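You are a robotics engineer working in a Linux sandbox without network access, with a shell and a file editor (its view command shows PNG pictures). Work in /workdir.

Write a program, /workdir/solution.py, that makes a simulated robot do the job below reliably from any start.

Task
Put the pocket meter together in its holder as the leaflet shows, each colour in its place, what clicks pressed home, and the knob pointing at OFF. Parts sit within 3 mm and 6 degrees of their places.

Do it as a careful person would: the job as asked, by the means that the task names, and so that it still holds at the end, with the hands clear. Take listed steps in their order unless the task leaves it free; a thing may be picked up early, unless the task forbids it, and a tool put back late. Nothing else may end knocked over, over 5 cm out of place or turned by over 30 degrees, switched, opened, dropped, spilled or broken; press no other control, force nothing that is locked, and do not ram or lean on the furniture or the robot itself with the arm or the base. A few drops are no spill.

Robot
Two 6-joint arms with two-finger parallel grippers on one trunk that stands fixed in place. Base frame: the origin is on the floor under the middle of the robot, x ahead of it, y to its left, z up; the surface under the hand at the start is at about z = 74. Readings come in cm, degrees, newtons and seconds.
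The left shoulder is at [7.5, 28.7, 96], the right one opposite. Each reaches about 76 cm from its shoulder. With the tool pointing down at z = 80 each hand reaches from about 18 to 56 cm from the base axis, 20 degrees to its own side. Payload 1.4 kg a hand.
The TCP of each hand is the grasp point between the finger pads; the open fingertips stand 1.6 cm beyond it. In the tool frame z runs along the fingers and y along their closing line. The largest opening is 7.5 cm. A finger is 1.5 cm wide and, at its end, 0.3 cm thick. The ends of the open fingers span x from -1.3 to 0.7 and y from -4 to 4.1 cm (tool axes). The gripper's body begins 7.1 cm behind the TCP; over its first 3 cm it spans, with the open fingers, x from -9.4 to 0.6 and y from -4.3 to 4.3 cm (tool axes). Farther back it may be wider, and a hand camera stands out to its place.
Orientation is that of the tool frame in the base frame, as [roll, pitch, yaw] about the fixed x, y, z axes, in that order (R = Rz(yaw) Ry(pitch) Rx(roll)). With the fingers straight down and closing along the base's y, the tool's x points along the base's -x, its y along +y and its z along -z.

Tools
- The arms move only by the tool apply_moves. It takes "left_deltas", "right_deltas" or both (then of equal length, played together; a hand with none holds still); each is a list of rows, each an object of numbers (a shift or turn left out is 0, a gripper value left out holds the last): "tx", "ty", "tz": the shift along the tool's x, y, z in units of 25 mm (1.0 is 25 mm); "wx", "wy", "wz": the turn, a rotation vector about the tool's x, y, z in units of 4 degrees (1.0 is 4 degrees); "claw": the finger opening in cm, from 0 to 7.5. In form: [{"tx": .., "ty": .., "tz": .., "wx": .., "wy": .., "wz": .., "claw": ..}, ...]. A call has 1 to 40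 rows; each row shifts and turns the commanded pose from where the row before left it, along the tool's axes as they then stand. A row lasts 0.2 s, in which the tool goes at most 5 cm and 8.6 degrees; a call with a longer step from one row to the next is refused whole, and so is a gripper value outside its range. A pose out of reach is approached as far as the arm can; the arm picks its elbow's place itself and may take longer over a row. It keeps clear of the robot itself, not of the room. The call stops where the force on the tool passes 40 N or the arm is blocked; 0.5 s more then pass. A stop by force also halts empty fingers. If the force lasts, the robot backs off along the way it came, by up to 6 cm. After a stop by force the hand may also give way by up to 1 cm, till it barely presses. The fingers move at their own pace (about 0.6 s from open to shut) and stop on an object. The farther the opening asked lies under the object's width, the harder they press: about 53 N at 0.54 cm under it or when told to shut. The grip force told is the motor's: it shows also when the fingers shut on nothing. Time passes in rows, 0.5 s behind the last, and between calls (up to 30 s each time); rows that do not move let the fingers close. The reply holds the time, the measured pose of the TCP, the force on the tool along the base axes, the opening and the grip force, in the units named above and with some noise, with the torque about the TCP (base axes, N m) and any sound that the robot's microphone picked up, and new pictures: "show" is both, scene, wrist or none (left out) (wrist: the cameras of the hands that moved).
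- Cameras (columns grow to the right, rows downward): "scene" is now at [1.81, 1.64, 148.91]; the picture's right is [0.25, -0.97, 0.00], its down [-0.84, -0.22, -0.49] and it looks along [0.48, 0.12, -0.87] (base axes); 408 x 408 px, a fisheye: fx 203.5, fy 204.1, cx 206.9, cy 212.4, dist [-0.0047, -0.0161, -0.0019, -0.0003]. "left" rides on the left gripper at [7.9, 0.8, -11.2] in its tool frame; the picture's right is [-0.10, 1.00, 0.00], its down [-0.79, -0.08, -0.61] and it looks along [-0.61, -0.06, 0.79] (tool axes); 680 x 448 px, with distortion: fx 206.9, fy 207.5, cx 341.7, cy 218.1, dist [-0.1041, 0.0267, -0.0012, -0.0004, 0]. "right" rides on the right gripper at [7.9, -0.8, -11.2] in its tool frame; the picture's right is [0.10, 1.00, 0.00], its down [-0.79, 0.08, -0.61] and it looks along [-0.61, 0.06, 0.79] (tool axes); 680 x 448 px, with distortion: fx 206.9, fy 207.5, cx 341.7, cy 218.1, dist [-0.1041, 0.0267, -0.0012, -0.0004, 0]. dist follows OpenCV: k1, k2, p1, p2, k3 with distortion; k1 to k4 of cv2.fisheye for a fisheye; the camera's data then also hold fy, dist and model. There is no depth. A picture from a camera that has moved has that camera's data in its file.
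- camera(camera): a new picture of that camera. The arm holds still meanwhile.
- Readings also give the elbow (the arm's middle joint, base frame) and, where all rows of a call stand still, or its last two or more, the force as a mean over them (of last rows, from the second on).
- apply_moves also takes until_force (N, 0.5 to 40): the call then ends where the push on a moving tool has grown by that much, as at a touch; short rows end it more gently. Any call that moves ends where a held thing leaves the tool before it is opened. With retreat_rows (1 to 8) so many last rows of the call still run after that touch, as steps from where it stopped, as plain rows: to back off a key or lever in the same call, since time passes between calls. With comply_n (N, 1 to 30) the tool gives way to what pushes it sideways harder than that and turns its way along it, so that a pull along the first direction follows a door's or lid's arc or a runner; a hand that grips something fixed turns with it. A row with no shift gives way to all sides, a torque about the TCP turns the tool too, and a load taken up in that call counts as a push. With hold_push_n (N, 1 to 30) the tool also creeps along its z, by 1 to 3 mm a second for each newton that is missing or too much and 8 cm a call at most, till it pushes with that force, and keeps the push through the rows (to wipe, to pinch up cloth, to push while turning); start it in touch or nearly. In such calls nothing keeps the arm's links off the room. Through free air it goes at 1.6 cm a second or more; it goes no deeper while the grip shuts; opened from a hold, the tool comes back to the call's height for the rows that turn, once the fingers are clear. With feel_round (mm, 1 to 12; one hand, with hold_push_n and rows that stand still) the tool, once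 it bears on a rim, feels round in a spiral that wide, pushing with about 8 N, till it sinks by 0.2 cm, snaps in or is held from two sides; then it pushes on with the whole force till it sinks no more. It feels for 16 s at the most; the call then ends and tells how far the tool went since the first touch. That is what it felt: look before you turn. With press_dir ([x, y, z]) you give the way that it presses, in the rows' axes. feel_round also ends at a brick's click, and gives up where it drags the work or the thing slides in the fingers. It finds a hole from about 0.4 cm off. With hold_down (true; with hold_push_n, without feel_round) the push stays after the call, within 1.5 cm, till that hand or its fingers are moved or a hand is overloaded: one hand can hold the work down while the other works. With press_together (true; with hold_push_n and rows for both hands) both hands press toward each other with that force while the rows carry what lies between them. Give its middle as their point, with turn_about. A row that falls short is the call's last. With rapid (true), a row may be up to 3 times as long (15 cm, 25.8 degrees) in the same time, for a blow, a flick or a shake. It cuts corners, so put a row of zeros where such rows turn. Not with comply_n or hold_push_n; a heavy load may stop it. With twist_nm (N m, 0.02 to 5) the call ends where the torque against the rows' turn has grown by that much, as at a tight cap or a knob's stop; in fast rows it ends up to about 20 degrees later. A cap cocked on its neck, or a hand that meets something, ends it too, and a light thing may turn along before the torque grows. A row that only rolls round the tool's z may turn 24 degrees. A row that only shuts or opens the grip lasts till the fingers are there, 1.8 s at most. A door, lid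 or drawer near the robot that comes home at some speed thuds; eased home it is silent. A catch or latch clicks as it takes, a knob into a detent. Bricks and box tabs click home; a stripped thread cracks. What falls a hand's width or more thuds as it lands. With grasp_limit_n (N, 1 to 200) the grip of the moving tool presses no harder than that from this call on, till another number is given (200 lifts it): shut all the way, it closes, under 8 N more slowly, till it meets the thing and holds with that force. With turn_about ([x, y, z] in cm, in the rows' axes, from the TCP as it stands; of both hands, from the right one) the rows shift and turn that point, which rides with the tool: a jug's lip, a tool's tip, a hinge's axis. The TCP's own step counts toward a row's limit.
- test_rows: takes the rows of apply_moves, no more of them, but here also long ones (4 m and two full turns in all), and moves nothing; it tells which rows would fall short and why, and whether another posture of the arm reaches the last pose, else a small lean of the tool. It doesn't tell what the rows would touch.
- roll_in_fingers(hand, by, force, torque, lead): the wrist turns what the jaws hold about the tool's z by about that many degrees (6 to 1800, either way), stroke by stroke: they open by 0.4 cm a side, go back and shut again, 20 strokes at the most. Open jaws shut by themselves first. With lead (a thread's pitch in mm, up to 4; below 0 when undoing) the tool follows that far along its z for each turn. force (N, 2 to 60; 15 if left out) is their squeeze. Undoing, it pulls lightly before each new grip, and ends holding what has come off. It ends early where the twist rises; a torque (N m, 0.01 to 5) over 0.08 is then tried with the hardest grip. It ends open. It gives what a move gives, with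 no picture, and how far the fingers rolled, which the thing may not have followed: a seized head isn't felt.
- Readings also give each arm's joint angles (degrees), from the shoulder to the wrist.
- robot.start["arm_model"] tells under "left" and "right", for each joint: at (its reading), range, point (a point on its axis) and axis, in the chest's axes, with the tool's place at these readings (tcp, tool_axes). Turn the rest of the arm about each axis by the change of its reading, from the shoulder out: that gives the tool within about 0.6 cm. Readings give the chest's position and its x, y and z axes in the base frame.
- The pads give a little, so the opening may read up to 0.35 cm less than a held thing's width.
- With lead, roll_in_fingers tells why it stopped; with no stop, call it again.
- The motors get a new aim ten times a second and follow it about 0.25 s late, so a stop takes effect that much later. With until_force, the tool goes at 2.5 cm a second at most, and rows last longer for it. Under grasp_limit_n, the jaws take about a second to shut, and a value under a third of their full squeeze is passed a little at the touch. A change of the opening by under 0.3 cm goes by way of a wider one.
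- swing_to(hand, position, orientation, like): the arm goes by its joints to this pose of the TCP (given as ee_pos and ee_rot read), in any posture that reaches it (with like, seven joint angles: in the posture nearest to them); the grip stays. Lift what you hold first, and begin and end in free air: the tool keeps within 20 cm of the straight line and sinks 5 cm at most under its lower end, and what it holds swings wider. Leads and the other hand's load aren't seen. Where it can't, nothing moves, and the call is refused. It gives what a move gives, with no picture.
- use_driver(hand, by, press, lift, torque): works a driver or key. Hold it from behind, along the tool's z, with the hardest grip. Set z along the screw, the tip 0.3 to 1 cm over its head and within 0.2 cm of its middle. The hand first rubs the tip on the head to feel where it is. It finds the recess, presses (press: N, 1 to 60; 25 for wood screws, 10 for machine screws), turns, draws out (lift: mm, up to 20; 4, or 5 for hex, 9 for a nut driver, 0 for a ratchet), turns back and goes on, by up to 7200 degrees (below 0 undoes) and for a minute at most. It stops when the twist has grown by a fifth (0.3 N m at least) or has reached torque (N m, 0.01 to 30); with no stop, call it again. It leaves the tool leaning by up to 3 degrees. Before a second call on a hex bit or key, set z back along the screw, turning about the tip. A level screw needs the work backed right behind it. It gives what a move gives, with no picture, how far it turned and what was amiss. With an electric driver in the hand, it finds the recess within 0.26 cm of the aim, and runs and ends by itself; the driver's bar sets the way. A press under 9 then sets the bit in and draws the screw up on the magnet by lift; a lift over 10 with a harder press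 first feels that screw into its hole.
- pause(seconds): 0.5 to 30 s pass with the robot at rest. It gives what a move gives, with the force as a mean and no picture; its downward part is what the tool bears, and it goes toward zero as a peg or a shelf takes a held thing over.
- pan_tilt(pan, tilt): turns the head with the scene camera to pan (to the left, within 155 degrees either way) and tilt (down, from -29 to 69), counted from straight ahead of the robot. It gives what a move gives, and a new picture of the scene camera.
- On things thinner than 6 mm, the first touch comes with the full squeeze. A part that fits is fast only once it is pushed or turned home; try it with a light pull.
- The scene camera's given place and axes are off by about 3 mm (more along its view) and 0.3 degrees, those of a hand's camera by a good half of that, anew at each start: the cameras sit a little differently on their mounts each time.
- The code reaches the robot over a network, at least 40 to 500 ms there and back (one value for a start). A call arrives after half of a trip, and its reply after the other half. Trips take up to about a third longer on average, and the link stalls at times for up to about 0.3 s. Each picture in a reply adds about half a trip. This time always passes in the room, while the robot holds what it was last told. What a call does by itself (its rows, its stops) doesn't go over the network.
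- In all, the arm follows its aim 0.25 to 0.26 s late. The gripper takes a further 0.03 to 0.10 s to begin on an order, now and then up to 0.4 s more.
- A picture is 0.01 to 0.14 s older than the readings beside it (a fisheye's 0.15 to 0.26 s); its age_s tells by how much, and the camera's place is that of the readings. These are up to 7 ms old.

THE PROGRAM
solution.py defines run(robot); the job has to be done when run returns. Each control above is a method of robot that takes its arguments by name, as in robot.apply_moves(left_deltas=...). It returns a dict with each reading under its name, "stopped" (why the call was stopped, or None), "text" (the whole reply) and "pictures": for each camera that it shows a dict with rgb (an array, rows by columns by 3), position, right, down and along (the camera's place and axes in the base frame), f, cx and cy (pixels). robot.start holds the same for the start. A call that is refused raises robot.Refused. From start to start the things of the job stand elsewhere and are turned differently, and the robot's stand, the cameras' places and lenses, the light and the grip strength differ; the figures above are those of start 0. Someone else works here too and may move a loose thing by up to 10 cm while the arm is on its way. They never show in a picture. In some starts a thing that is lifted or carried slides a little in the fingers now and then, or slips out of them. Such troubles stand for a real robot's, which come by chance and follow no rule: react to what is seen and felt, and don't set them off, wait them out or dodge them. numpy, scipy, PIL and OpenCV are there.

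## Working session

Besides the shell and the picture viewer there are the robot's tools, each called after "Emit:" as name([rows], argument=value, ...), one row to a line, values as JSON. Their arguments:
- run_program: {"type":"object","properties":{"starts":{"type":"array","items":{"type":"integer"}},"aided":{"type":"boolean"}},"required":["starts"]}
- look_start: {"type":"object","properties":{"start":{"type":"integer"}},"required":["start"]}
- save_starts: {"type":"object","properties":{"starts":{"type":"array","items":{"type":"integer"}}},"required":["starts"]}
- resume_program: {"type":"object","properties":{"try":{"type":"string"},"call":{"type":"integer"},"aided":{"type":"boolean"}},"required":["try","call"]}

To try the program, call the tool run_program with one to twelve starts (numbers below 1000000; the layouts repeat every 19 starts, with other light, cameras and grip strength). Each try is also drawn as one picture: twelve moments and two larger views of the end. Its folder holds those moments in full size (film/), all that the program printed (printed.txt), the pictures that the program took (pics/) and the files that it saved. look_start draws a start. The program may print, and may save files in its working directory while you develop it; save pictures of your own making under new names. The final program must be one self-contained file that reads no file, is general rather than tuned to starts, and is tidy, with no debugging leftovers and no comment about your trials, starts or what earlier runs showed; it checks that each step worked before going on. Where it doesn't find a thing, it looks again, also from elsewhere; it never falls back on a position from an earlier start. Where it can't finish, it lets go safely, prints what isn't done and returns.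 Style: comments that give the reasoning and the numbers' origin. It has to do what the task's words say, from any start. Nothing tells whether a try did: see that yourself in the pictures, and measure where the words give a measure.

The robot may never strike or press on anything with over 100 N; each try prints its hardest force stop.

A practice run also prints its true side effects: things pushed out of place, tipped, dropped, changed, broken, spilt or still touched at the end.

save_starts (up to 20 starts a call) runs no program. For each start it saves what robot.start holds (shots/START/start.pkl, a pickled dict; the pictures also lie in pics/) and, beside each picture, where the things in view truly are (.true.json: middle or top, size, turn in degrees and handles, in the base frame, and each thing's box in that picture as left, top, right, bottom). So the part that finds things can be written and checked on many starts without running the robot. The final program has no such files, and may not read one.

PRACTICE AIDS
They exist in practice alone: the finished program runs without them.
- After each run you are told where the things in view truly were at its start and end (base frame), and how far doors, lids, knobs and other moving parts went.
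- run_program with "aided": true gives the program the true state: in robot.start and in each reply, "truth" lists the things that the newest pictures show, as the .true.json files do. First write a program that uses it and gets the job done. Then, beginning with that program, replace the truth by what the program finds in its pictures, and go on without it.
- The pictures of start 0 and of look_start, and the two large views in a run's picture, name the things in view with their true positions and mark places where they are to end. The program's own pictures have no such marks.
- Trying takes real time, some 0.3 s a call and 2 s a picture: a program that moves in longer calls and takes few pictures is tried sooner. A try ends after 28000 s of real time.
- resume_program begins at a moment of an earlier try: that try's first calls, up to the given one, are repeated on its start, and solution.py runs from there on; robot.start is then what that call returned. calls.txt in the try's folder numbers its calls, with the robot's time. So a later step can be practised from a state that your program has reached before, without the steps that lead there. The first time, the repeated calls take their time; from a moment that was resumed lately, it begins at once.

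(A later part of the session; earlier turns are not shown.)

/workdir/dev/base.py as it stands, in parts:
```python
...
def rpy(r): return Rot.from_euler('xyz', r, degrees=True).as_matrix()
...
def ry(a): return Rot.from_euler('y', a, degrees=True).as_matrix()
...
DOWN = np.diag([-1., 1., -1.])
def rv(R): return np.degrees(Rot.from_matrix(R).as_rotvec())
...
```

Emit:
run_program(starts=[7], aided=true)

```text
start 7: the program ran to its end; ended at 63 s after 30 calls; force stops 0; side effects: none; picture: runs/003_start7/film.png
truly, at the start (base frame, cm): meter board middle [47.5, 15.8, 77.1], turned -80.0 degrees; display block middle [50.7, -14.9, 75.5], turned -21.0 degrees; switch rotor middle [38.2, -12.4, 75.5], turned 29.0 degrees; block battery middle [49.5, -7.2, 75.6], turned -87.0 degrees; white fuse middle [33.3, -10.8, 75.9], turned -87.0 degrees; orange fuse middle [33.1, -6.8, 75.9], turned -87.0 degrees; white button middle [39.7, -20.2, 75.5], turned 15.0 degrees; black button middle [32.2, -18.9, 75.5], turned -72.0 degrees; meter front shell middle [45.9, 24.4, 75.7], turned -80.0 degrees; range knob middle [43.8, -17.8, 76.0], turned -87.0 degrees; black socket collar middle [37.8, -6.9, 75.3], turned 2.0 degrees; red socket collar middle [44.7, -14.0, 75.3], turned -120.0 degrees; parts board middle [41.6, -12.4, 75.0], turned -87.0 degrees; parts board middle [46.7, 20.2, 74.9], turned -80.0 degrees; meter back shell middle [48.5, 3.0, 75.8], turned -90.0 degrees; folded grey t-shirt middle [46.9, -43.7, 76.9], turned -89.0 degrees
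truly, at the end (base frame, cm): meter board middle [47.5, 15.8, 77.1], turned -80.0 degrees; display block middle [50.7, -14.9, 75.5], turned -21.0 degrees; switch rotor middle [38.2, -12.4, 75.5], turned 29.0 degrees; block battery middle [49.5, -7.2, 75.6], turned -87.0 degrees; white fuse middle [33.3, -10.8, 75.9], turned -87.0 degrees; orange fuse middle [33.1, -6.8, 75.9], turned -87.0 degrees; white button middle [39.7, -20.2, 75.5], turned 15.0 degrees; black button middle [32.2, -18.9, 75.5], turned -72.0 degrees; meter front shell middle [45.9, 24.4, 75.7], turned -80.0 degrees; range knob middle [43.8, -17.8, 76.0], turned -87.0 degrees; black socket collar middle [37.8, -6.9, 75.3], turned 2.0 degrees; red socket collar middle [44.7, -14.0, 75.3], turned -120.0 degrees; folded grey t-shirt middle [46.9, -43.7, 76.9], turned -89.0 degrees; folded grey t-shirt middle [47.6, -43.4, 74.9], turned -91.0 degrees; parts board middle [41.6, -12.4, 75.0], turned -87.0 degrees; remote control middle [34.5, -65.5, 74.8], turned -88.0 degrees
9] rot [ 0.7 -1.5  0.2] F [-6.8, -0.1, -1.2] w 7.52 0.1 J [5.1, 46.4, 0.0, 59.9, 72.3, 90.8, 5.3] None
look left t 39.6 cmd [50. 24. 82.] err [-7.43  9.15  4.7 ] rot [0.7 1.  0.5] F [5.0, 0.0, 0.0] w 7.52 0.1 J [-4.1, 35.3, 0.0, 84.4, 61.3, 90.8, -3.6] None
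look left t 41.2 cmd [45. 24. 82.] err [-7.38  8.92  5.15] rot [0.7 0.5 0.1] F [3.4, 0.0, 0.1] w 7.52 0.1 J [-4.3, 24.0, 0.0, 100.6, 55.8, 90.7, -4.2] None
look left t 43.2 cmd [55. 25. 82.] err [-7.55  8.79  6.08] rot [ 0.8 -1.3  0.1] F [-6.0, -0.5, -1.2] w 7.52 0.0 J [-4.5, 44.0, 0.0, 66.0, 68.6, 90.7, -4.4] None
look right t 48.9 cmd [ 45. -12.  92.] err [-0.03 -0.01  0.43] rot [ 0.8 -0.8  0.6] F [-5.5, -2.9, -1.8] w 7.51 0.0 J [22.4, 47.6, 0.0, 50.0, 81.4, 89.6, 21.8] None
look right t 51.1 cmd [38. -9. 81.] err [-0.22 -0.32 -0.83] rot [-0.4  1.8  0.5] F [3.9, 2.3, -0.2] w 7.51 0.1 J [29.6, 42.7, 0.0, 87.8, 51.2, 89.5, 29.0] None
look right t 52.9 cmd [ 38. -17.  81.] err [-0.16  0.07 -0.74] rot [-0.3  1.8 -0.5] F [3.5, 1.9, -1.2] w 7.51 0.0 J [19.6, 36.5, 0.0, 98.5, 46.8, 89.6, 20.1] None
look right t 54.7 cmd [ 44. -12.  81.] err [0.37 0.02 0.59] rot [ 0.8 -0.9  0.5] F [-4.9, -1.1, -0.2] w 7.51 0.1 J [22.8, 48.9, 0.0, 72.5, 57.4, 89.6, 22.2] None
look right t 56.5 cmd [ 49. -16.  81.] err [0.19 0.2  0.67] rot [ 0.7 -1.2 -0.6] F [-5.6, -1.8, -0.7] w 7.51 0.0 J [16.5, 57.4, 0.0, 56.5, 64.7, 89.7, 17.1] None
look right t 57.9 cmd [54. -8. 81.] err [-1.72 -3.62  1.52] rot [ 1.5 -3.1  0.6] F [-0.7, -0.4, 1.6] w 7.51 0.1 J [19.9, 77.1, 0.0, 15.5, 83.9, 89.6, 19.2] None
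look right t 59.7 cmd [ 54. -15.  81.] err [-3.86 -4.24 -1.78] rot [-0.5  3.4 -0.8] F [2.3, 0.1, -1.9] w 7.51 0.1 J [12.4, 66.2, 0.0, 46.0, 71.2, 89.8, 13.1] None
t: 62.6
left_ee_pos: [27.67, 39.24, 103.38]
left_ee_rot: [179.2, 0.8, -179.7]
left_contact_force: [2.1, -0.1, 0.8]
left_wrist_torque: [0.05, 0.01, 0.02]
left_gripper_width: 7.52
left_grip_force: 0.1
left_joint angles: [-19.3, 1.2, 0.0, 91.0, 86.8, 90.5, -19.0]
left_elbow: [8.22, 30.91, 122.25]
right_ee_pos: [33.2, -34.0, 97.6]
right_ee_rot: [-179.8, 1.5, 178.9]
right_contact_force: [2.6, 0.4, 1.3]
right_wrist_torque: [0.02, -0.04, -0.05]
right_gripper_width: 7.51
right_grip_force: 0.1
right_joint angles: [-7.3, 8.8, 0.0, 95.8, 73.9, 90.1, -6.2]
right_elbow: [11.65, -30.7, 122.11]
right joints allow a turn about the tool's z of: [130.0, -110.0]
chest position: [-0.0, -0.02, 96.01]
chest axes: [[1.0, 0.0, 0.0001], [0.0, 1.0, 0.0], [-0.0001, 0.0, 1.0]]
head pan, tilt: [-0.4, 60.8]
```

```bash
cd /workdir/runs/003_start7; ls . pics film; cat printed.txt | cut -c1-220 | head -30; head -20 calls.txt | cut -c1-200
```

```text
.:
calls.txt
film
film.png
pics
printed.txt
solution.py

film:
00_0s.png
01_6s.png
02_11s.png
03_17s.png
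04_24s.png
05_29s.png
06_40s.png
07_46s.png
08_51s.png
09_57s.png
10_63s.png
11_63s.png

pics:
000_left.json
000_left.png
000_right.json
000_right.png
000_scene.json
000_scene.png
002_left.json
002_left.png
004_left.json
004_left.png
005_left.json
005_left.png
006_left.json
006_left.png
008_left.json
008_left.png
009_left.json
009_left.png
010_left.json
010_left.png
012_left.json
012_left.png
013_left.json
013_left.png
016_left.json
016_left.png
017_left.json
017_left.png
019_left.json
019_left.png
020_left.json
020_left.png
021_left.json
021_left.png
023_left.json
023_left.png
024_left.json
024_left.png
025_left.json
025_left.png
027_left.json
027_left.png
028_left.json
028_left.png
031_right.json
031_right.png
032_right.json
032_right.png
034_right.json
034_right.png
035_right.json
035_right.png
036_right.json
036_right.png
038_right.json
038_right.png
039_right.json
039_right.png
040_right.json
040_right.png
040_scene.json
040_scene.png
 right t 1.9 cmd [ 30. -35.  98.] err [ 0.8   0.04 -0.25] rot [-0.2 -0.6 -1.6] F [3.0, -1.2, 1.2] w 7.51 0.1 J [-9.8, 4.7, 0.0, 100.2, 74.5, 90.1, -8.2] None
leaf left t 5.4 cmd [ 57.22   6.08 100.  ] err [-0.14 -0.08  1.47] rot [-0.6 -1.1  0.7] F [0.3, -0.6, 1.9] w 7.52 0.1 J [27.0, 21.5, 0.0, 94.5, -1.9, 97.0, 3.3] None
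leaf left t 7.8 cmd [ 71.9  11.4 103. ] err [0.07 0.04 0.93] rot [-0.4 -1.1  1. ] F [-2.5, 0.2, -0.7] w 7.52 0.2 J [14.9, 57.6, 0.0, 28.8, 27.5, 86.3, -1.7] None
leaf left t 9.7 cmd [ 68.5   2.  103. ] err [-0.13 -0.02  0.67] rot [ 0.  -0.9 -1. ] F [-6.3, 3.7, -3.4] w 7.52 0.1 J [25.1, 56.8, 0.0, 30.6, 26.9, 93.9, 1.4] None
leaf left t 11.1 cmd [ 65.1  -7.4 103. ] err [1.51 4.28 1.77] rot [-1.  -2.4 -1.4] F [-2.6, -0.4, 0.3] w 7.52 0.1 J [30.4, 63.3, 0.0, 16.6, 32.7, 98.4, 3.5] None
leaf left t 12.9 cmd [62.28 -6.38 95.  ] err [ 0.67  5.25 -3.97] rot [ 2.7  4.  -0.8] F [-0.1, 0.4, -2.5] w 7.52 0.2 J [30.7, 49.3, 0.0, 69.2, 1.6, 99.2, 3.9] None
leaf left t 14.9 cmd [65.68  3.02 95.  ] err [ 1.54  4.91 -1.93] rot [0.6 1.9 1.1] F [5.3, -2.3, -0.7] w 7.52 0.1 J [20.0, 46.7, 0.0, 71.2, -0.9, 91.0, 0.5] None
leaf left t 16.9 cmd [69.08 12.42 95.  ] err [ 1.47  4.85 -0.62] rot [-0.   0.1  1.1] F [-4.1, -0.5, -1.6] w 7.52 0.1 J [9.2, 47.3, 0.0, 68.5, -0.3, 81.3, -4.1] None
leaf left t 18.7 cmd [66.52 11.22 89.  ] err [1.78 4.94 0.25] rot [ 0.   0.1 -0. ] F [2.6, -0.6, -0.6] w 7.52 0.0 J [10.6, 46.7, 0.0, 82.0, -13.4, 81.4, -4.0] None
leaf left t 21.1 cmd [61.08 -3.82 89.  ] err [ 1.16  4.54 -0.2 ] rot [ 0.5  0.1 -1. ] F [-4.0, 2.5, -0.2] w 7.52 0.1 J [29.3, 46.3, 0.0, 83.8, -14.5, 97.6, 3.2] None
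 left t 27.0 cmd [45. 10. 92.] err [1.61 4.71 0.23] rot [ 0.6 -1.5 -1.2] F [-5.6, 0.8, -1.6] w 7.52 0.1 J [19.2, 49.3, 0.0, 47.3, 82.2, 91.0, 18.0] None
look left t 28.7 cmd [52.  3. 82.] err [-2.47  9.33  5.39] rot [ 0.8 -0.4 -0.4] F [4.9, -1.3, 0.0] w 7.52 0.0 J [20.6, 67.5, 0.0, 24.0, 88.4, 90.9, 20.1] None
look left t 30.4 cmd [47.  3. 82.] err [-2.92  9.34  5.48] rot [ 0.7 -0.5 -0.5] F [-4.5, 2.2, -1.2] w 7.52 0.0 J [22.9, 45.7, 0.0, 64.7, 69.4, 90.9, 22.4] None
look left t 31.8 cmd [57.  3. 82.] err [-7.34  8.72  5.81] rot [ 0.4 -1.4  0.4] F [-2.0, 0.4, -0.5] w 7.52 0.1 J [21.1, 67.1, 0.0, 23.7, 88.0, 90.9, 21.5] None
look left t 34.0 cmd [51. 16. 83.] err [-8.59  9.11  3.83] rot [1.3 3.  0.5] F [-0.1, 0.1, -2.5] w 7.52 0.1 J [7.1, 37.3, 0.0, 81.2, 64.7, 90.9, 7.7] None
look left t 35.6 cmd [46. 16. 83.] err [-7.26  9.43  5.11] rot [0.9 0.4 0.2] F [4.0, 0.2, 0.2] w 7.52 0.1 J [7.4, 26.1, 0.0, 95.2, 59.3, 90.9, 7.6] None
look left t 37.6 cmd [56. 17. 83.] err [-7.66  9.02  5.99] rot [ 0.7 -1.5  0.2] F [-6.8, -0.1, -1.2] w 7.52 0.1 J [5.1, 46.4, 0.0, 59.9, 72.3, 90.8, 5.3] None
look left t 39.6 cmd [50. 24. 82.] err [-7.43  9.15  4.7 ] rot [0.7 1.  0.5] F [5.0, 0.0, 0.0] w 7.52 0.1 J [-4.1, 35.3, 0.0, 84.4, 61.3, 90.8, -3.6] None
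look left t 41.2 cmd [45. 24. 82.] err [-7.38  8.92  5.15] rot [0.7 0.5 0.1] F [3.4, 0.0, 0.1] w 7.52 0.1 J [-4.3, 24.0, 0.0, 100.6, 55.8, 90.7, -4.2] None
look left t 43.2 cmd [55. 25. 82.] err [-7.55  8.79  6.08] rot [ 0.8 -1.3  0.1] F [-6.0, -0.5, -1.2] w 7.52 0.0 J [-4.5, 44.0, 0.0, 66.0, 68.6, 90.7, -4.4] None
look right t 48.9 cmd [ 45. -12.  92.] err [-0.03 -0.01  0.43] rot [ 0.8 -0.8  0.6] F [-5.5, -2.9, -1.8] w 7.51 0.0 J [22.4, 47.6, 0.0, 50.0, 81.4, 89.6, 21.8] None
look right t 51.1 cmd [38. -9. 81.] err [-0.22 -0.32 -0.83] rot [-0.4  1.8  0.5] F [3.9, 2.3, -0.2] w 7.51 0.1 J [29.6, 42.7, 0.0, 87.8, 51.2, 89.5, 29.0] None
look right t 52.9 cmd [ 38. -17.  81.] err [-0.16  0.07 -0.74] rot [-0.3  1.8 -0.5] F [3.5, 1.9, -1.2] w 7.51 0.0 J [19.6, 36.5, 0.0, 98.5, 46.8, 89.6, 20.1] None
look right t 54.7 cmd [ 44. -12.  81.] err [0.37 0.02 0.59] rot [ 0.8 -0.9  0.5] F [-4.9, -1.1, -0.2] w 7.51 0.1 J [22.8, 48.9, 0.0, 72.5, 57.4, 89.6, 22.2] None
look right t 56.5 cmd [ 49. -16.  81.] err [0.19 0.2  0.67] rot [ 0.7 -1.2 -0.6] F [-5.6, -1.8, -0.7] w 7.51 0.0 J [16.5, 57.4, 0.0, 56.5, 64.7, 89.7, 17.1] None
look right t 57.9 cmd [54. -8. 81.] err [-1.72 -3.62  1.52] rot [ 1.5 -3.1  0.6] F [-0.7, -0.4, 1.6] w 7.51 0.1 J [19.9, 77.1, 0.0, 15.5, 83.9, 89.6, 19.2] None
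look right t 59.7 cmd [ 54. -15.  81.] err [-3.86 -4.24 -1.78] rot [-0.5  3.4 -0.8] F [2.3, 0.1, -1.9] w 7.51 0.1 J [12.4, 66.2, 0.0, 46.0, 71.2, 89.8, 13.1] None
t: 62.6
left_ee_pos: [27.67, 39.24, 103.38]
left_ee_rot: [179.2, 0.8, -179.7]
1 1.9 s apply_moves
2 5.4 s apply_moves
3 7.8 s apply_moves
4 9.7 s apply_moves
5 11.1 s apply_moves
6 12.9 s apply_moves
7 14.9 s apply_moves
8 16.9 s apply_moves
9 18.7 s apply_moves
10 21.1 s apply_moves
11 23.6 s apply_moves
12 27.0 s apply_moves
13 28.7 s apply_moves
14 30.4 s apply_moves
15 31.8 s apply_moves
16 34.0 s apply_moves
17 35.6 s apply_moves
18 37.6 s apply_moves
19 39.6 s apply_moves
20 41.2 s apply_moves
```

```bash
cd /workdir/dev; cat > show.py <<'E'
import sys
from PIL import Image
# usage: show.py out scale cols [crop=l,t,r,b] [flip] files...
a=sys.argv[1:]
out=a[0]; sc=float(a[1]); cols=int(a[2]); a=a[3:]
crop=None; flip=False
if a[0].startswith('crop='): crop=tuple(map(int,a[0][5:].split(','))); a=a[1:]
if a[0]=='flip': flip=True; a=a[1:]
ims=[]
for f in a:
    im=Image.open(f).convert('RGB')
    if crop: im=im.crop(crop)
    if flip: im=im.rotate(180)
    ims.append(im.resize((int(im.width*sc),int(im.height*sc)),Image.BICUBIC))
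w=max(i.width for i in ims); h=max(i.height for i in ims)
W=Image.new('RGB',(w*cols,h*((len(ims)+cols-1)//cols)))
for k,im in enumerate(ims): W.paste(im,((k%cols)*w,(k//cols)*h))
W.save(out)
E
P=../runs/003_start7/pics; python3 show.py /tmp/a.png 1 3 flip $P/{002,004,005,006,008,009,010,012,013}_left.png
```

```text
(no output)
```

View /tmp/a.png

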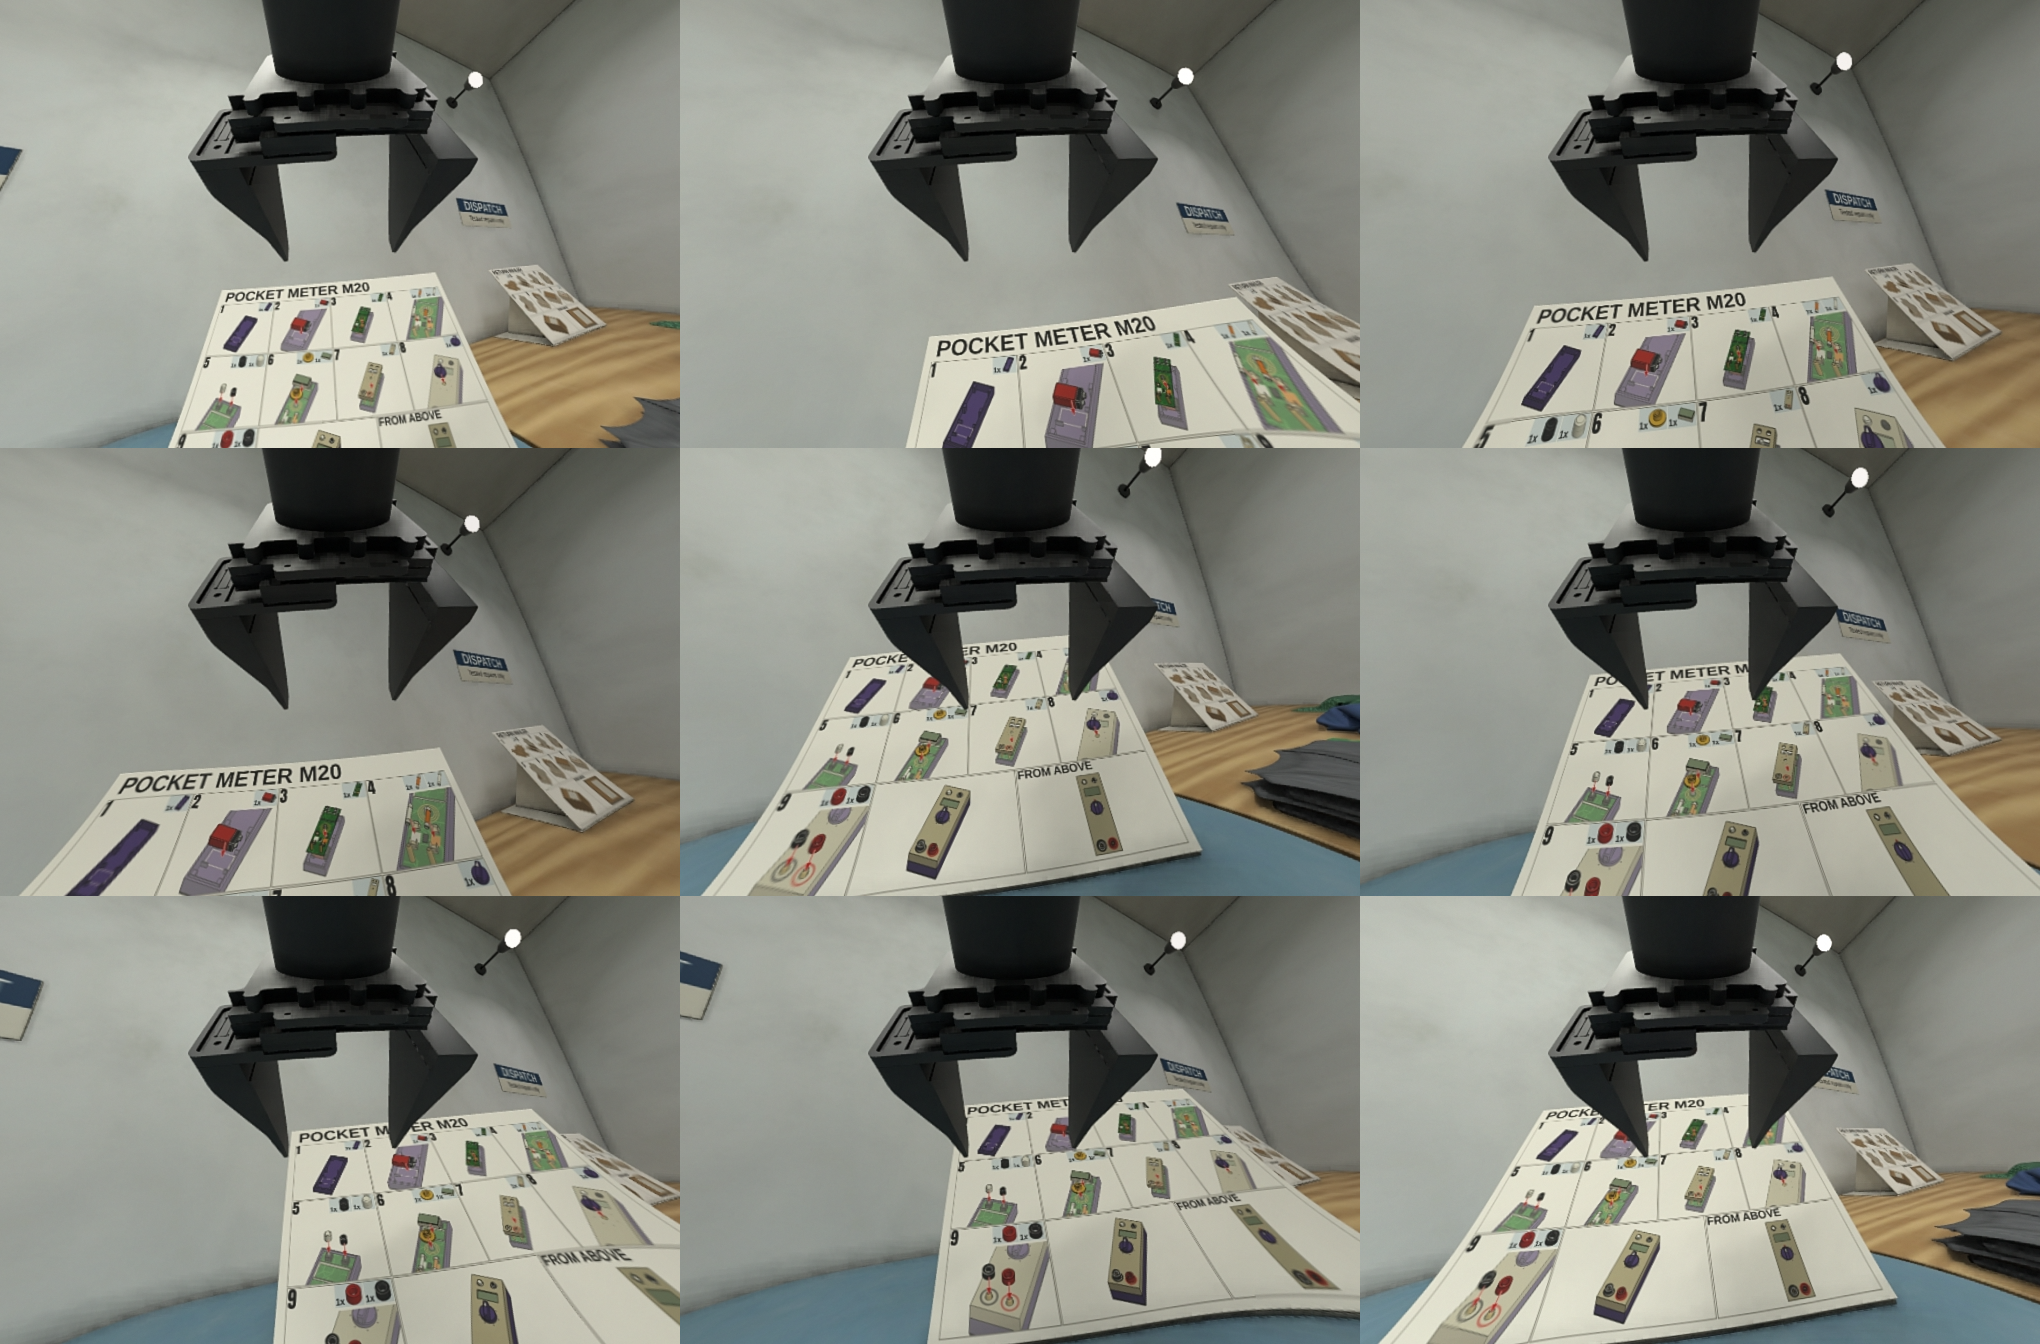

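```bash
cd /workdir/dev; P=../runs/003_start7/pics; python3 show.py /tmp/a.png 1 3 flip $P/{017,019,021,024,027}_left.png $P/{031,032,034,036}_right.png
```

```text
(no output)
```

View /tmp/a.png

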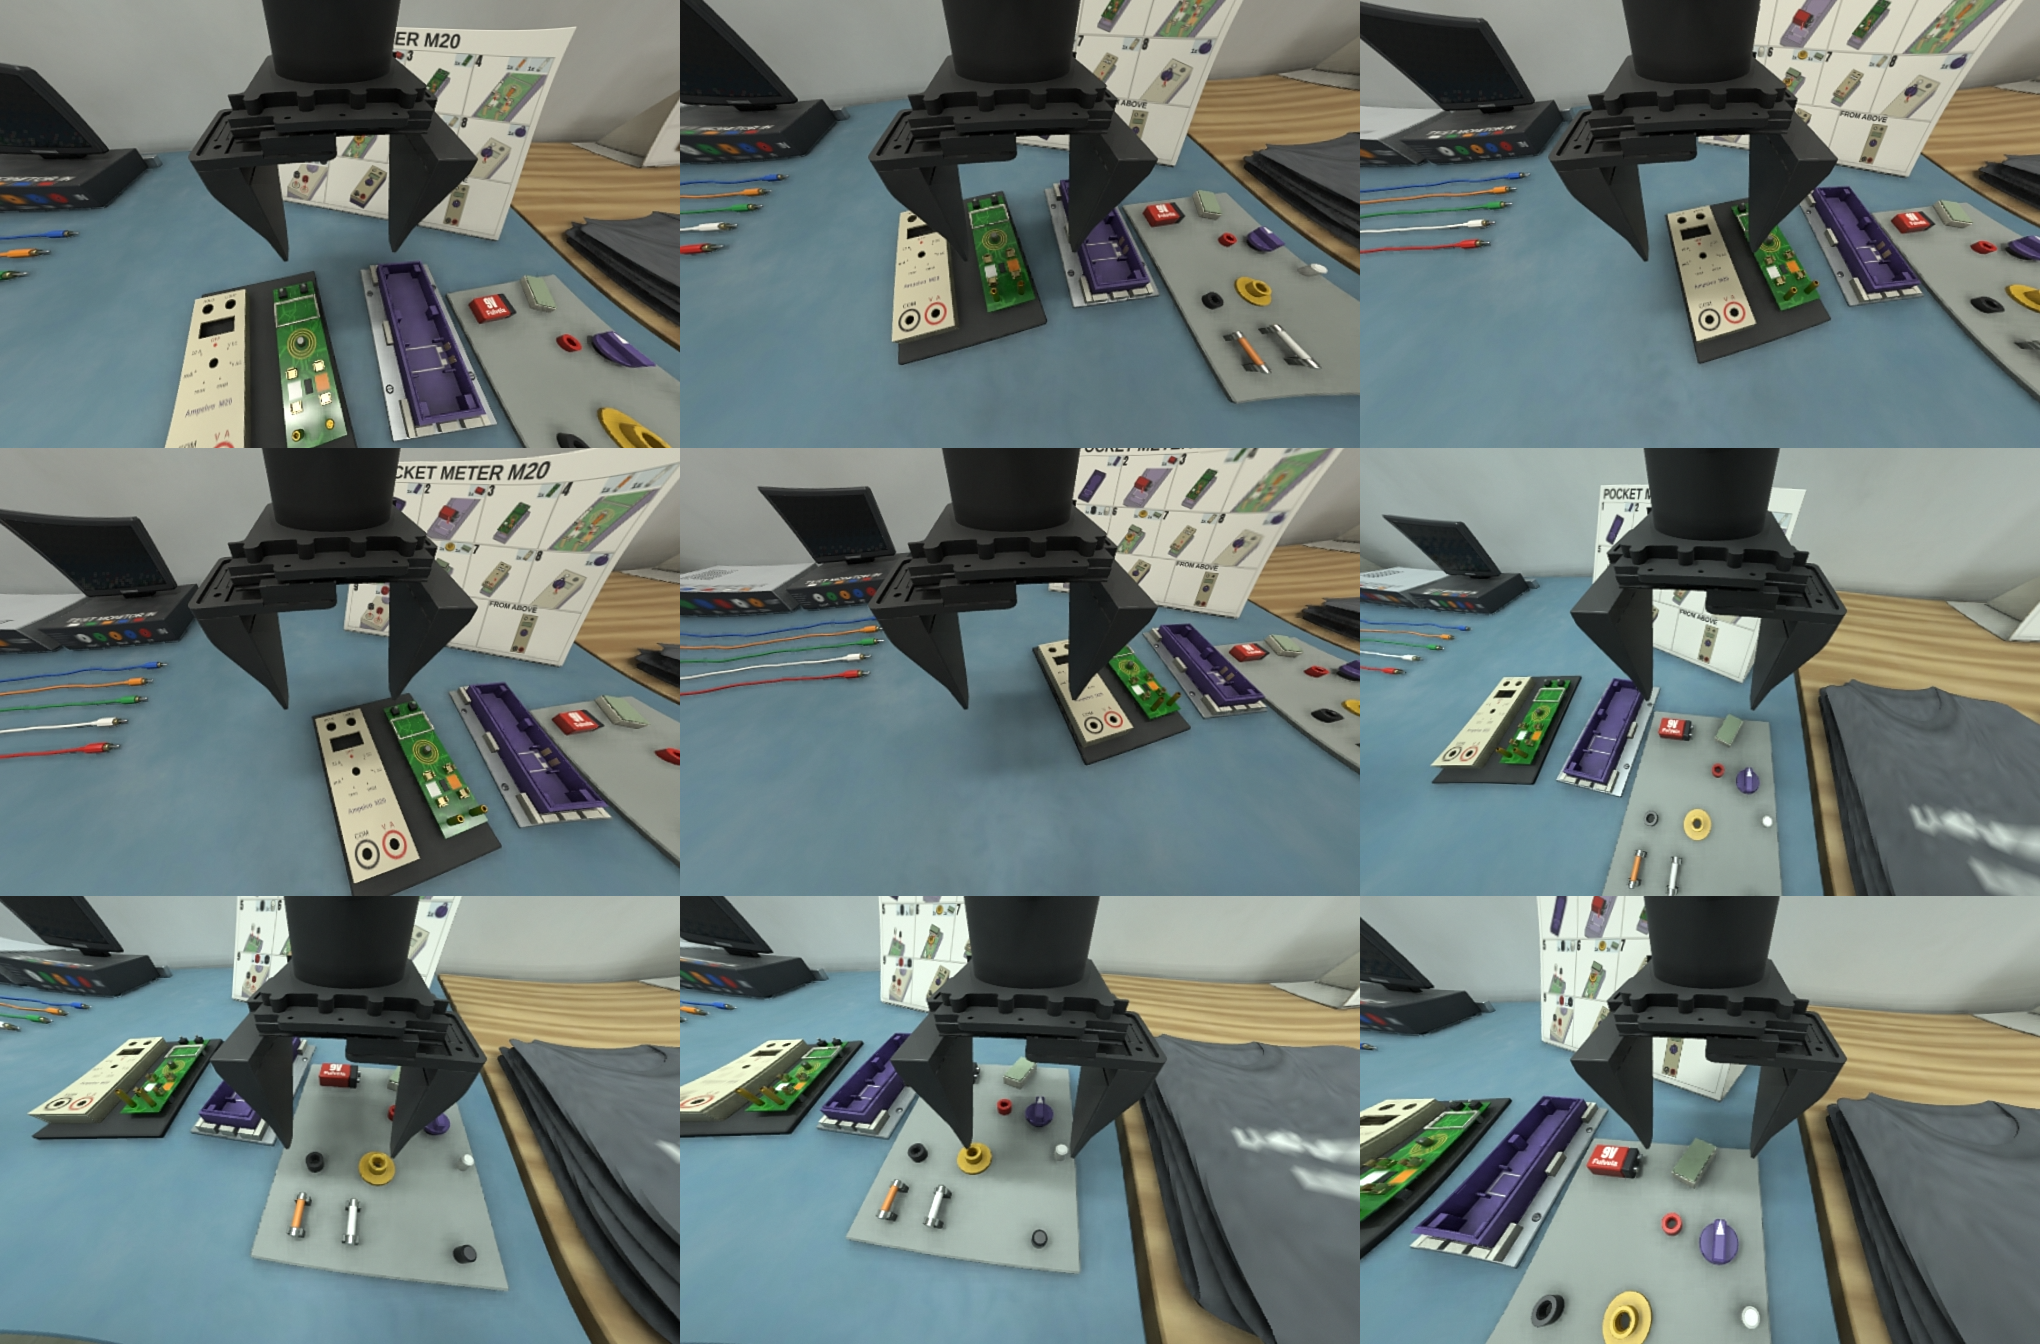

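```bash
cd /workdir/dev; P=../runs/003_start7/pics; python3 show.py /tmp/a.png 4 1 crop=100,0,520,200 flip $P/017_left.png;  python3 show.py /tmp/b.png 3.5 1 crop=230,0,680,260 flip $P/036_right.png
```

```text
(no output)
```

View /tmp/a.png

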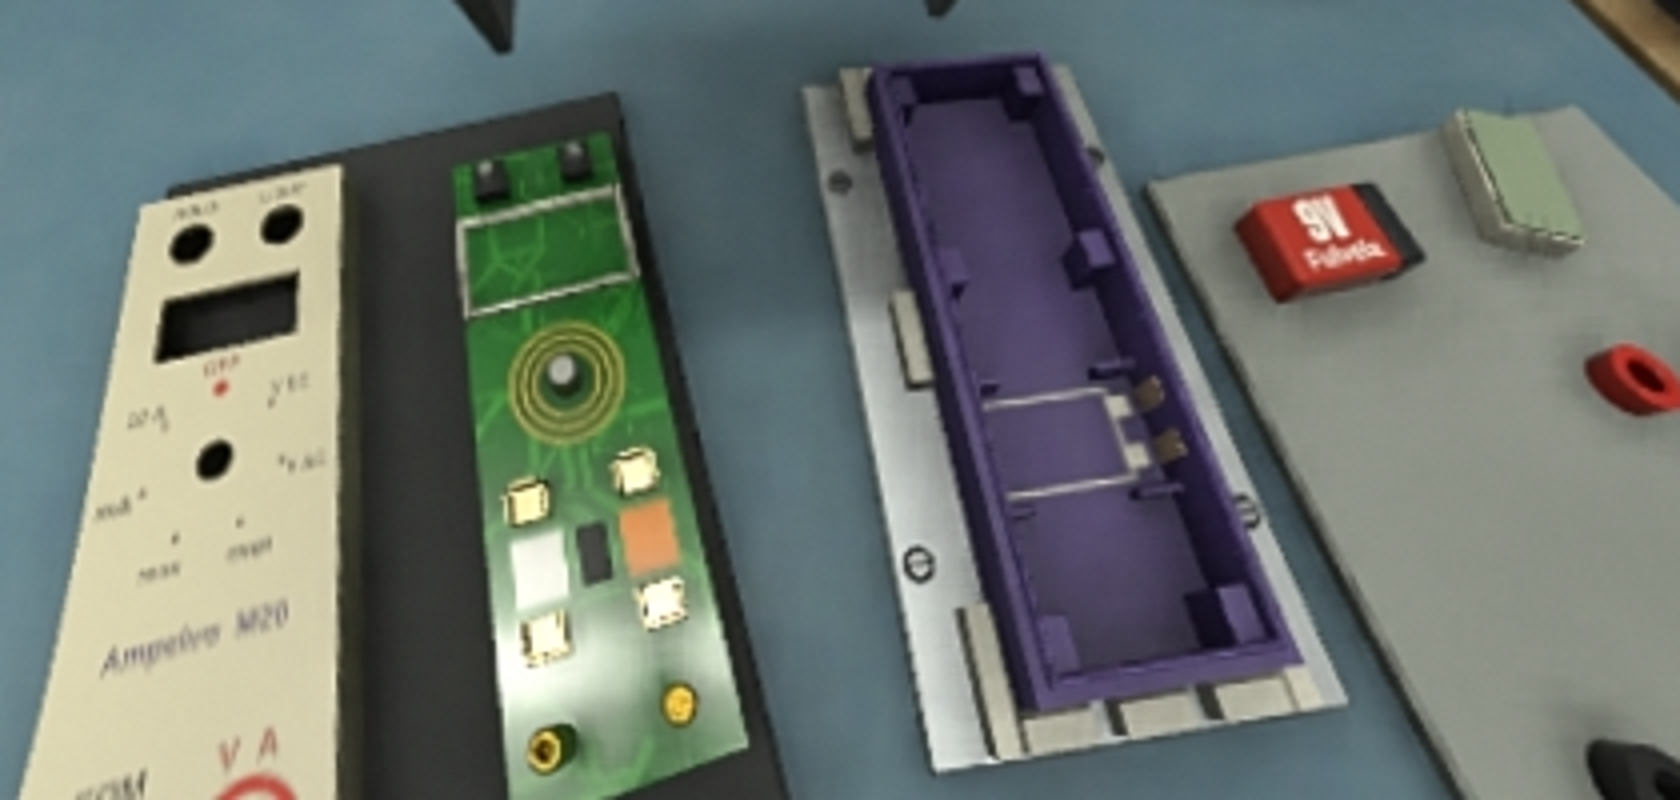

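View /tmp/b.png

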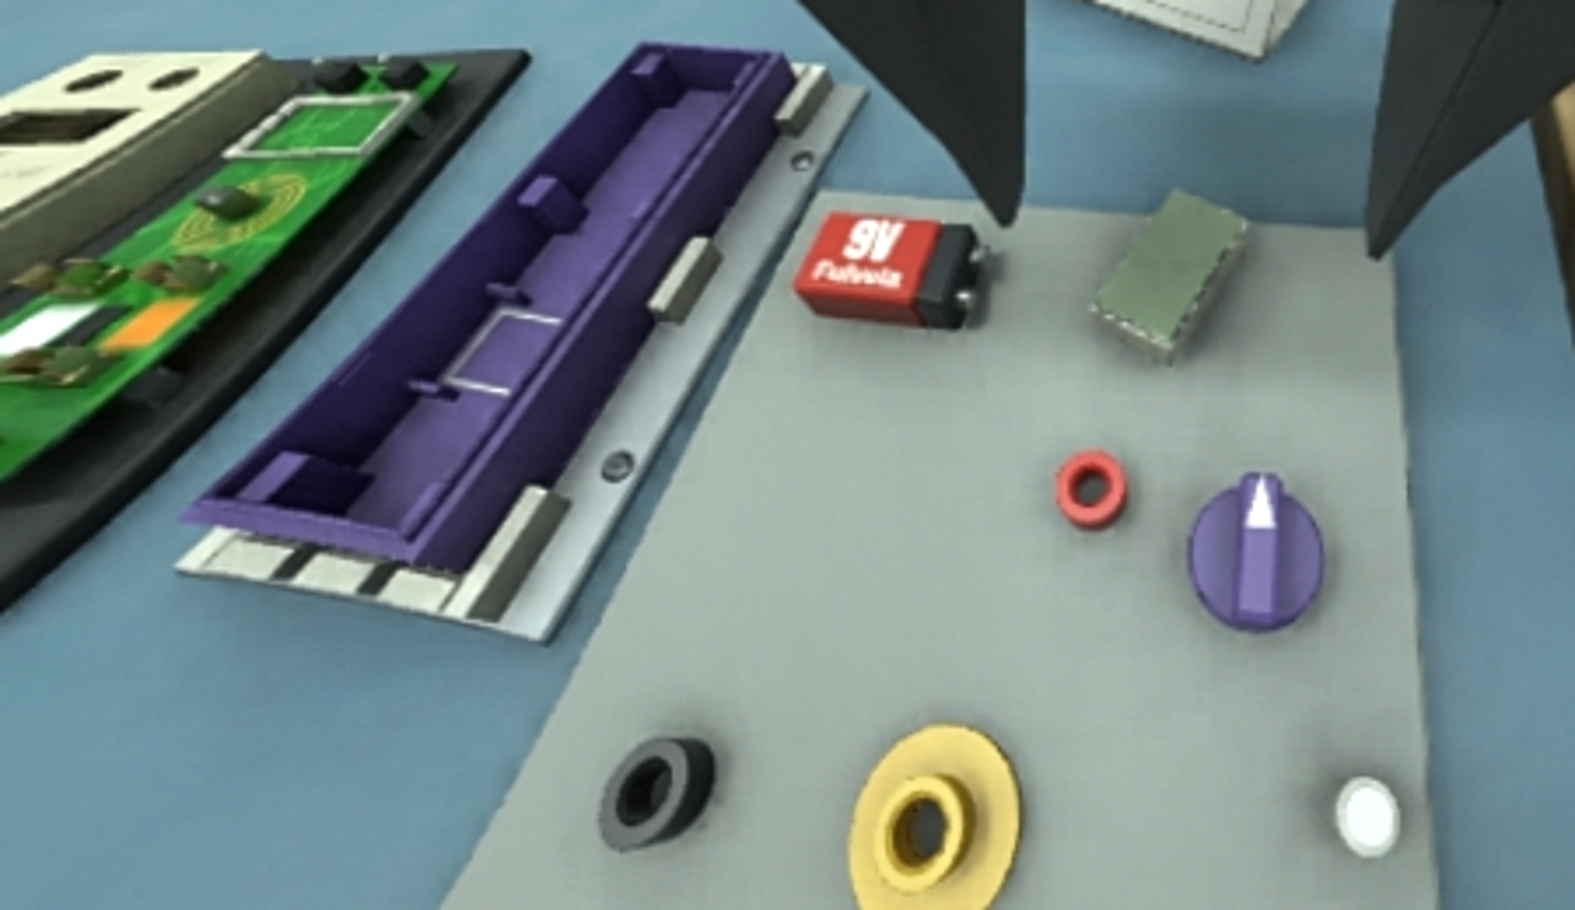

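```bash
cd /workdir/dev; cat >> base.py <<'E'

class Kin:
    """Six joints as screw axes at the start's readings."""
    def __init__(s, start, side):
        m = start['arm_model'][side]; use = [0, 1, 3, 4, 5, 6]
        chest = np.array(start['chest position'], float)
        s.q0 = np.array(m['at'], float)[use]
        s.lim = np.array(m['range'], float)[use]
        s.pt = np.array(m['point'], float)[use] + chest
        s.ax = np.array(m['axis'], float)[use]; s.ax /= np.linalg.norm(s.ax, axis=1)[:, None]
        s.p0 = np.array(m['tcp'], float) + chest
        s.R0 = Rot.from_matrix(np.array(m['tool_axes'], float).T).as_matrix()
    def fk(s, q, jac=False):
        Rs = Rot.from_rotvec(s.ax * np.radians(q - s.q0)[:, None]).as_matrix()
        R = np.eye(3); t = np.zeros(3); A = np.empty((6, 3)); P = np.empty((6, 3))
        for i in range(6):
            A[i] = R @ s.ax[i]; P[i] = R @ s.pt[i] + t
            R = R @ Rs[i]; t = P[i] - R @ s.pt[i]
        p = R @ s.p0 + t; R = R @ s.R0
        if not jac: return p, R
        return p, R, np.vstack([np.radians(np.cross(A, p - P)).T, A.T])
    def ik(s, p, R, q):
        q = np.array(q, float)
        for i in range(60):
            pc, Rc, J = s.fk(q, True)
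            e = np.r_[p - pc, rv(R @ Rc.T) * 0.3]; J[3:] *= 0.3
            if np.abs(e).max() < 1e-4: return q, True
            dq = np.linalg.solve(J.T @ J + 1e-5 * np.eye(6), J.T @ e)
            q = np.clip(q + dq * min(1, 15 / np.abs(dq).max()), s.lim[:, 0], s.lim[:, 1])
        return q, False
E
cat > /tmp/k.py <<'E'
import sys; sys.path.insert(0,'/workdir/dev')
from base import *
d=pickle.load(open('/workdir/shots/7/start.pkl','rb'))
for side in('left','right'):
    k=Kin(d,side)
    print(side, k.fk(k.q0), d[side+'_ee_pos'], rpy(d[side+'_ee_rot']))
k=Kin(d,'left')
p,R=k.fk(np.array([-19.3, 1.2, 91.0, 86.8, 90.5, -19.0])); print(p,Rot.from_matrix(R).as_euler('xyz',degrees=True),'[27.67, 39.24, 103.38] [179.2, 0.8, -179.7]')
p,R=k.fk(np.array([14.9, 57.6, 28.8, 27.5, 86.3, -1.7])); print(p,'71.97 11.44 103.93')
p,R=k.fk(np.array([0,0,90,0,90,0.]));print(p,R.round(3))
# reach vs lean
for z in (77,82,88):
  out=[]
  for lean in (-20,-10,0,10,20,30,40,50,60):
    rs=[]
    q=np.array([0,30,80,70,90,0.])
    for r in np.arange(30,80,0.5):
        q2,ok=k.ik(np.array([6+r,30,z]),ry(-lean)@DOWN,q)
        if not ok: break
        q=q2; rs.append((r,q.round(0)))
    good=[r for r,q in rs if q[2]>25]
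    out.append((lean,rs[-1][0],good[-1]))
  print(z,[(a,float(b),float(c)) for a,b,c in out])
E
python3 /tmp/k.py
```

```text
left (array([31.04, 11.7 , 96.13]), array([[-0.99988877,  0.01332913, -0.00669167],
       [ 0.01337069,  0.99989135, -0.0062056 ],
       [ 0.00660823, -0.00629439, -0.99995836]])) [31.03, 11.72, 96.12] [[-0.99987816  0.01391311 -0.00707788]
 [ 0.01396184  0.99987884 -0.00688311]
 [ 0.00698126 -0.00698109 -0.99995126]]
right (array([ 35.08, -17.97,  96.17]), array([[-9.99952943e-01, -9.69939296e-03, -1.85880277e-04],
       [-9.70050293e-03,  9.99925572e-01,  7.39933418e-03],
       [ 1.14097392e-04,  7.40078912e-03, -9.99972607e-01]])) [35.05, -17.96, 96.17] [[-9.99945169e-01 -1.04715289e-02 -7.31062507e-05]
 [-1.04717841e-02  9.99920801e-01  6.98087751e-03]
 [-6.77626358e-21  6.98126030e-03 -9.99975631e-01]]
[ 27.69213753  39.23732586 103.37427434] [ 179.20575825    0.78448518 -179.69662034] [27.67, 39.24, 103.38] [179.2, 0.8, -179.7]
[ 71.9865009   11.44505446 103.94105451] 71.97 11.44 103.93
[ 56.53606479  29.97572304 124.01591494] [[ 0.  0.  1.]
 [-0.  1. -0.]
 [-1. -0.  0.]]Traceback (most recent call last):
  File "/tmp/k.py", line 22, in <module>
    out.append((lean,rs[-1][0],good[-1]))
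                     ~~^^^^
IndexError: list index out of range
```

```bash
cd /workdir/dev; cat > /tmp/k.py <<'E'
import sys; sys.path.insert(0,'/workdir/dev')
from base import *
np.set_printoptions(precision=3,suppress=True)
for st in (7,3):
 d=pickle.load(open(f'/workdir/shots/{st}/start.pkl','rb'))
 for side in('left','right'):
    s=Kin(d,side)
    q=np.array([0,0,90,0,90,0.])
    Rs = Rot.from_rotvec(s.ax * np.radians(q - s.q0)[:, None]).as_matrix()
    R = np.eye(3); t = np.zeros(3)
    for i in range(6):
        A = R @ s.ax[i]; P = R @ s.pt[i] + t
        R = R @ Rs[i]; t = P - R @ s.pt[i]
        print(side,i,A,P,s.lim[i])
    print(s.fk(q))
E
python3 /tmp/k.py
```

```text
left 0 [ 0.  0. -1.] [ 6.01 29.98 91.92] [-148.  173.]
left 1 [-0.  1.  0.] [ 8.008 29.98  96.01 ] [-88. 118.]
left 2 [-0.  1. -0.] [  8.01   29.977 122.408] [  2. 175.]
left 3 [-0.  1. -0.] [ 32.506  29.983 128.411] [-88.  88.]
left 4 [-0. -0.  1.] [ 39.907  29.981 132.367] [  2. 178.]
left 5 [-1.  0.  0.] [ 43.436  29.984 128.409] [-118.  118.]
(array([ 56.536,  29.976, 124.016]), array([[ 0.,  0.,  1.],
       [-0.,  1., -0.],
       [-1., -0.,  0.]]))
right 0 [0. 0. 1.] [  6.01 -30.02  91.92] [-148.  173.]
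right 1 [-0.  1.  0.] [  8.009 -30.013  96.01 ] [-88. 118.]
right 2 [-0.  1.  0.] [  8.015 -30.017 122.407] [  2. 175.]
right 3 [-0.  1. -0.] [ 32.508 -30.014 128.412] [-88.  88.]
right 4 [-0. -0. -1.] [ 39.907 -30.021 132.363] [  2. 178.]
right 5 [ 1.  0. -0.] [ 43.438 -30.017 128.414] [-118.  118.]
(array([ 56.538, -30.021, 124.015]), array([[-0., -0.,  1.],
       [-0.,  1.,  0.],
       [-1., -0., -0.]]))
left 0 [ 0.  0. -1.] [ 6.01 30.   91.9 ] [-148.  173.]
left 1 [-0.  1.  0.] [ 8.009 29.998 95.99 ] [-88. 118.]
left 2 [-0.  1. -0.] [  8.007  30.    122.392] [  2. 175.]
left 3 [-0.  1. -0.] [ 32.505  29.999 128.392] [-88.  88.]
left 4 [-0. -0.  1.] [ 39.905  30.005 132.35 ] [  2. 178.]
left 5 [-1.  0.  0.] [ 43.436  29.998 128.397] [-118.  118.]
(array([ 56.534,  30.001, 123.997]), array([[-0., -0.,  1.],
       [-0.,  1.,  0.],
       [-1., -0., -0.]]))
right 0 [0. 0. 1.] [  6.01 -30.    91.9 ] [-148.  173.]
right 1 [0. 1. 0.] [  8.007 -29.996  95.99 ] [-88. 118.]
right 2 [ 0.  1. -0.] [  8.01  -30.    122.389] [  2. 175.]
right 3 [ 0.  1. -0.] [ 32.508 -29.993 128.393] [-88.  88.]
right 4 [ 0. -0. -1.] [ 39.908 -30.007 132.347] [  2. 178.]
right 5 [ 1. -0.  0.] [ 43.438 -30.002 128.393] [-118.  118.]
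(array([ 56.539, -30.003, 123.995]), array([[ 0.,  0.,  1.],
       [-0.,  1., -0.],
       [-1., -0.,  0.]]))
```

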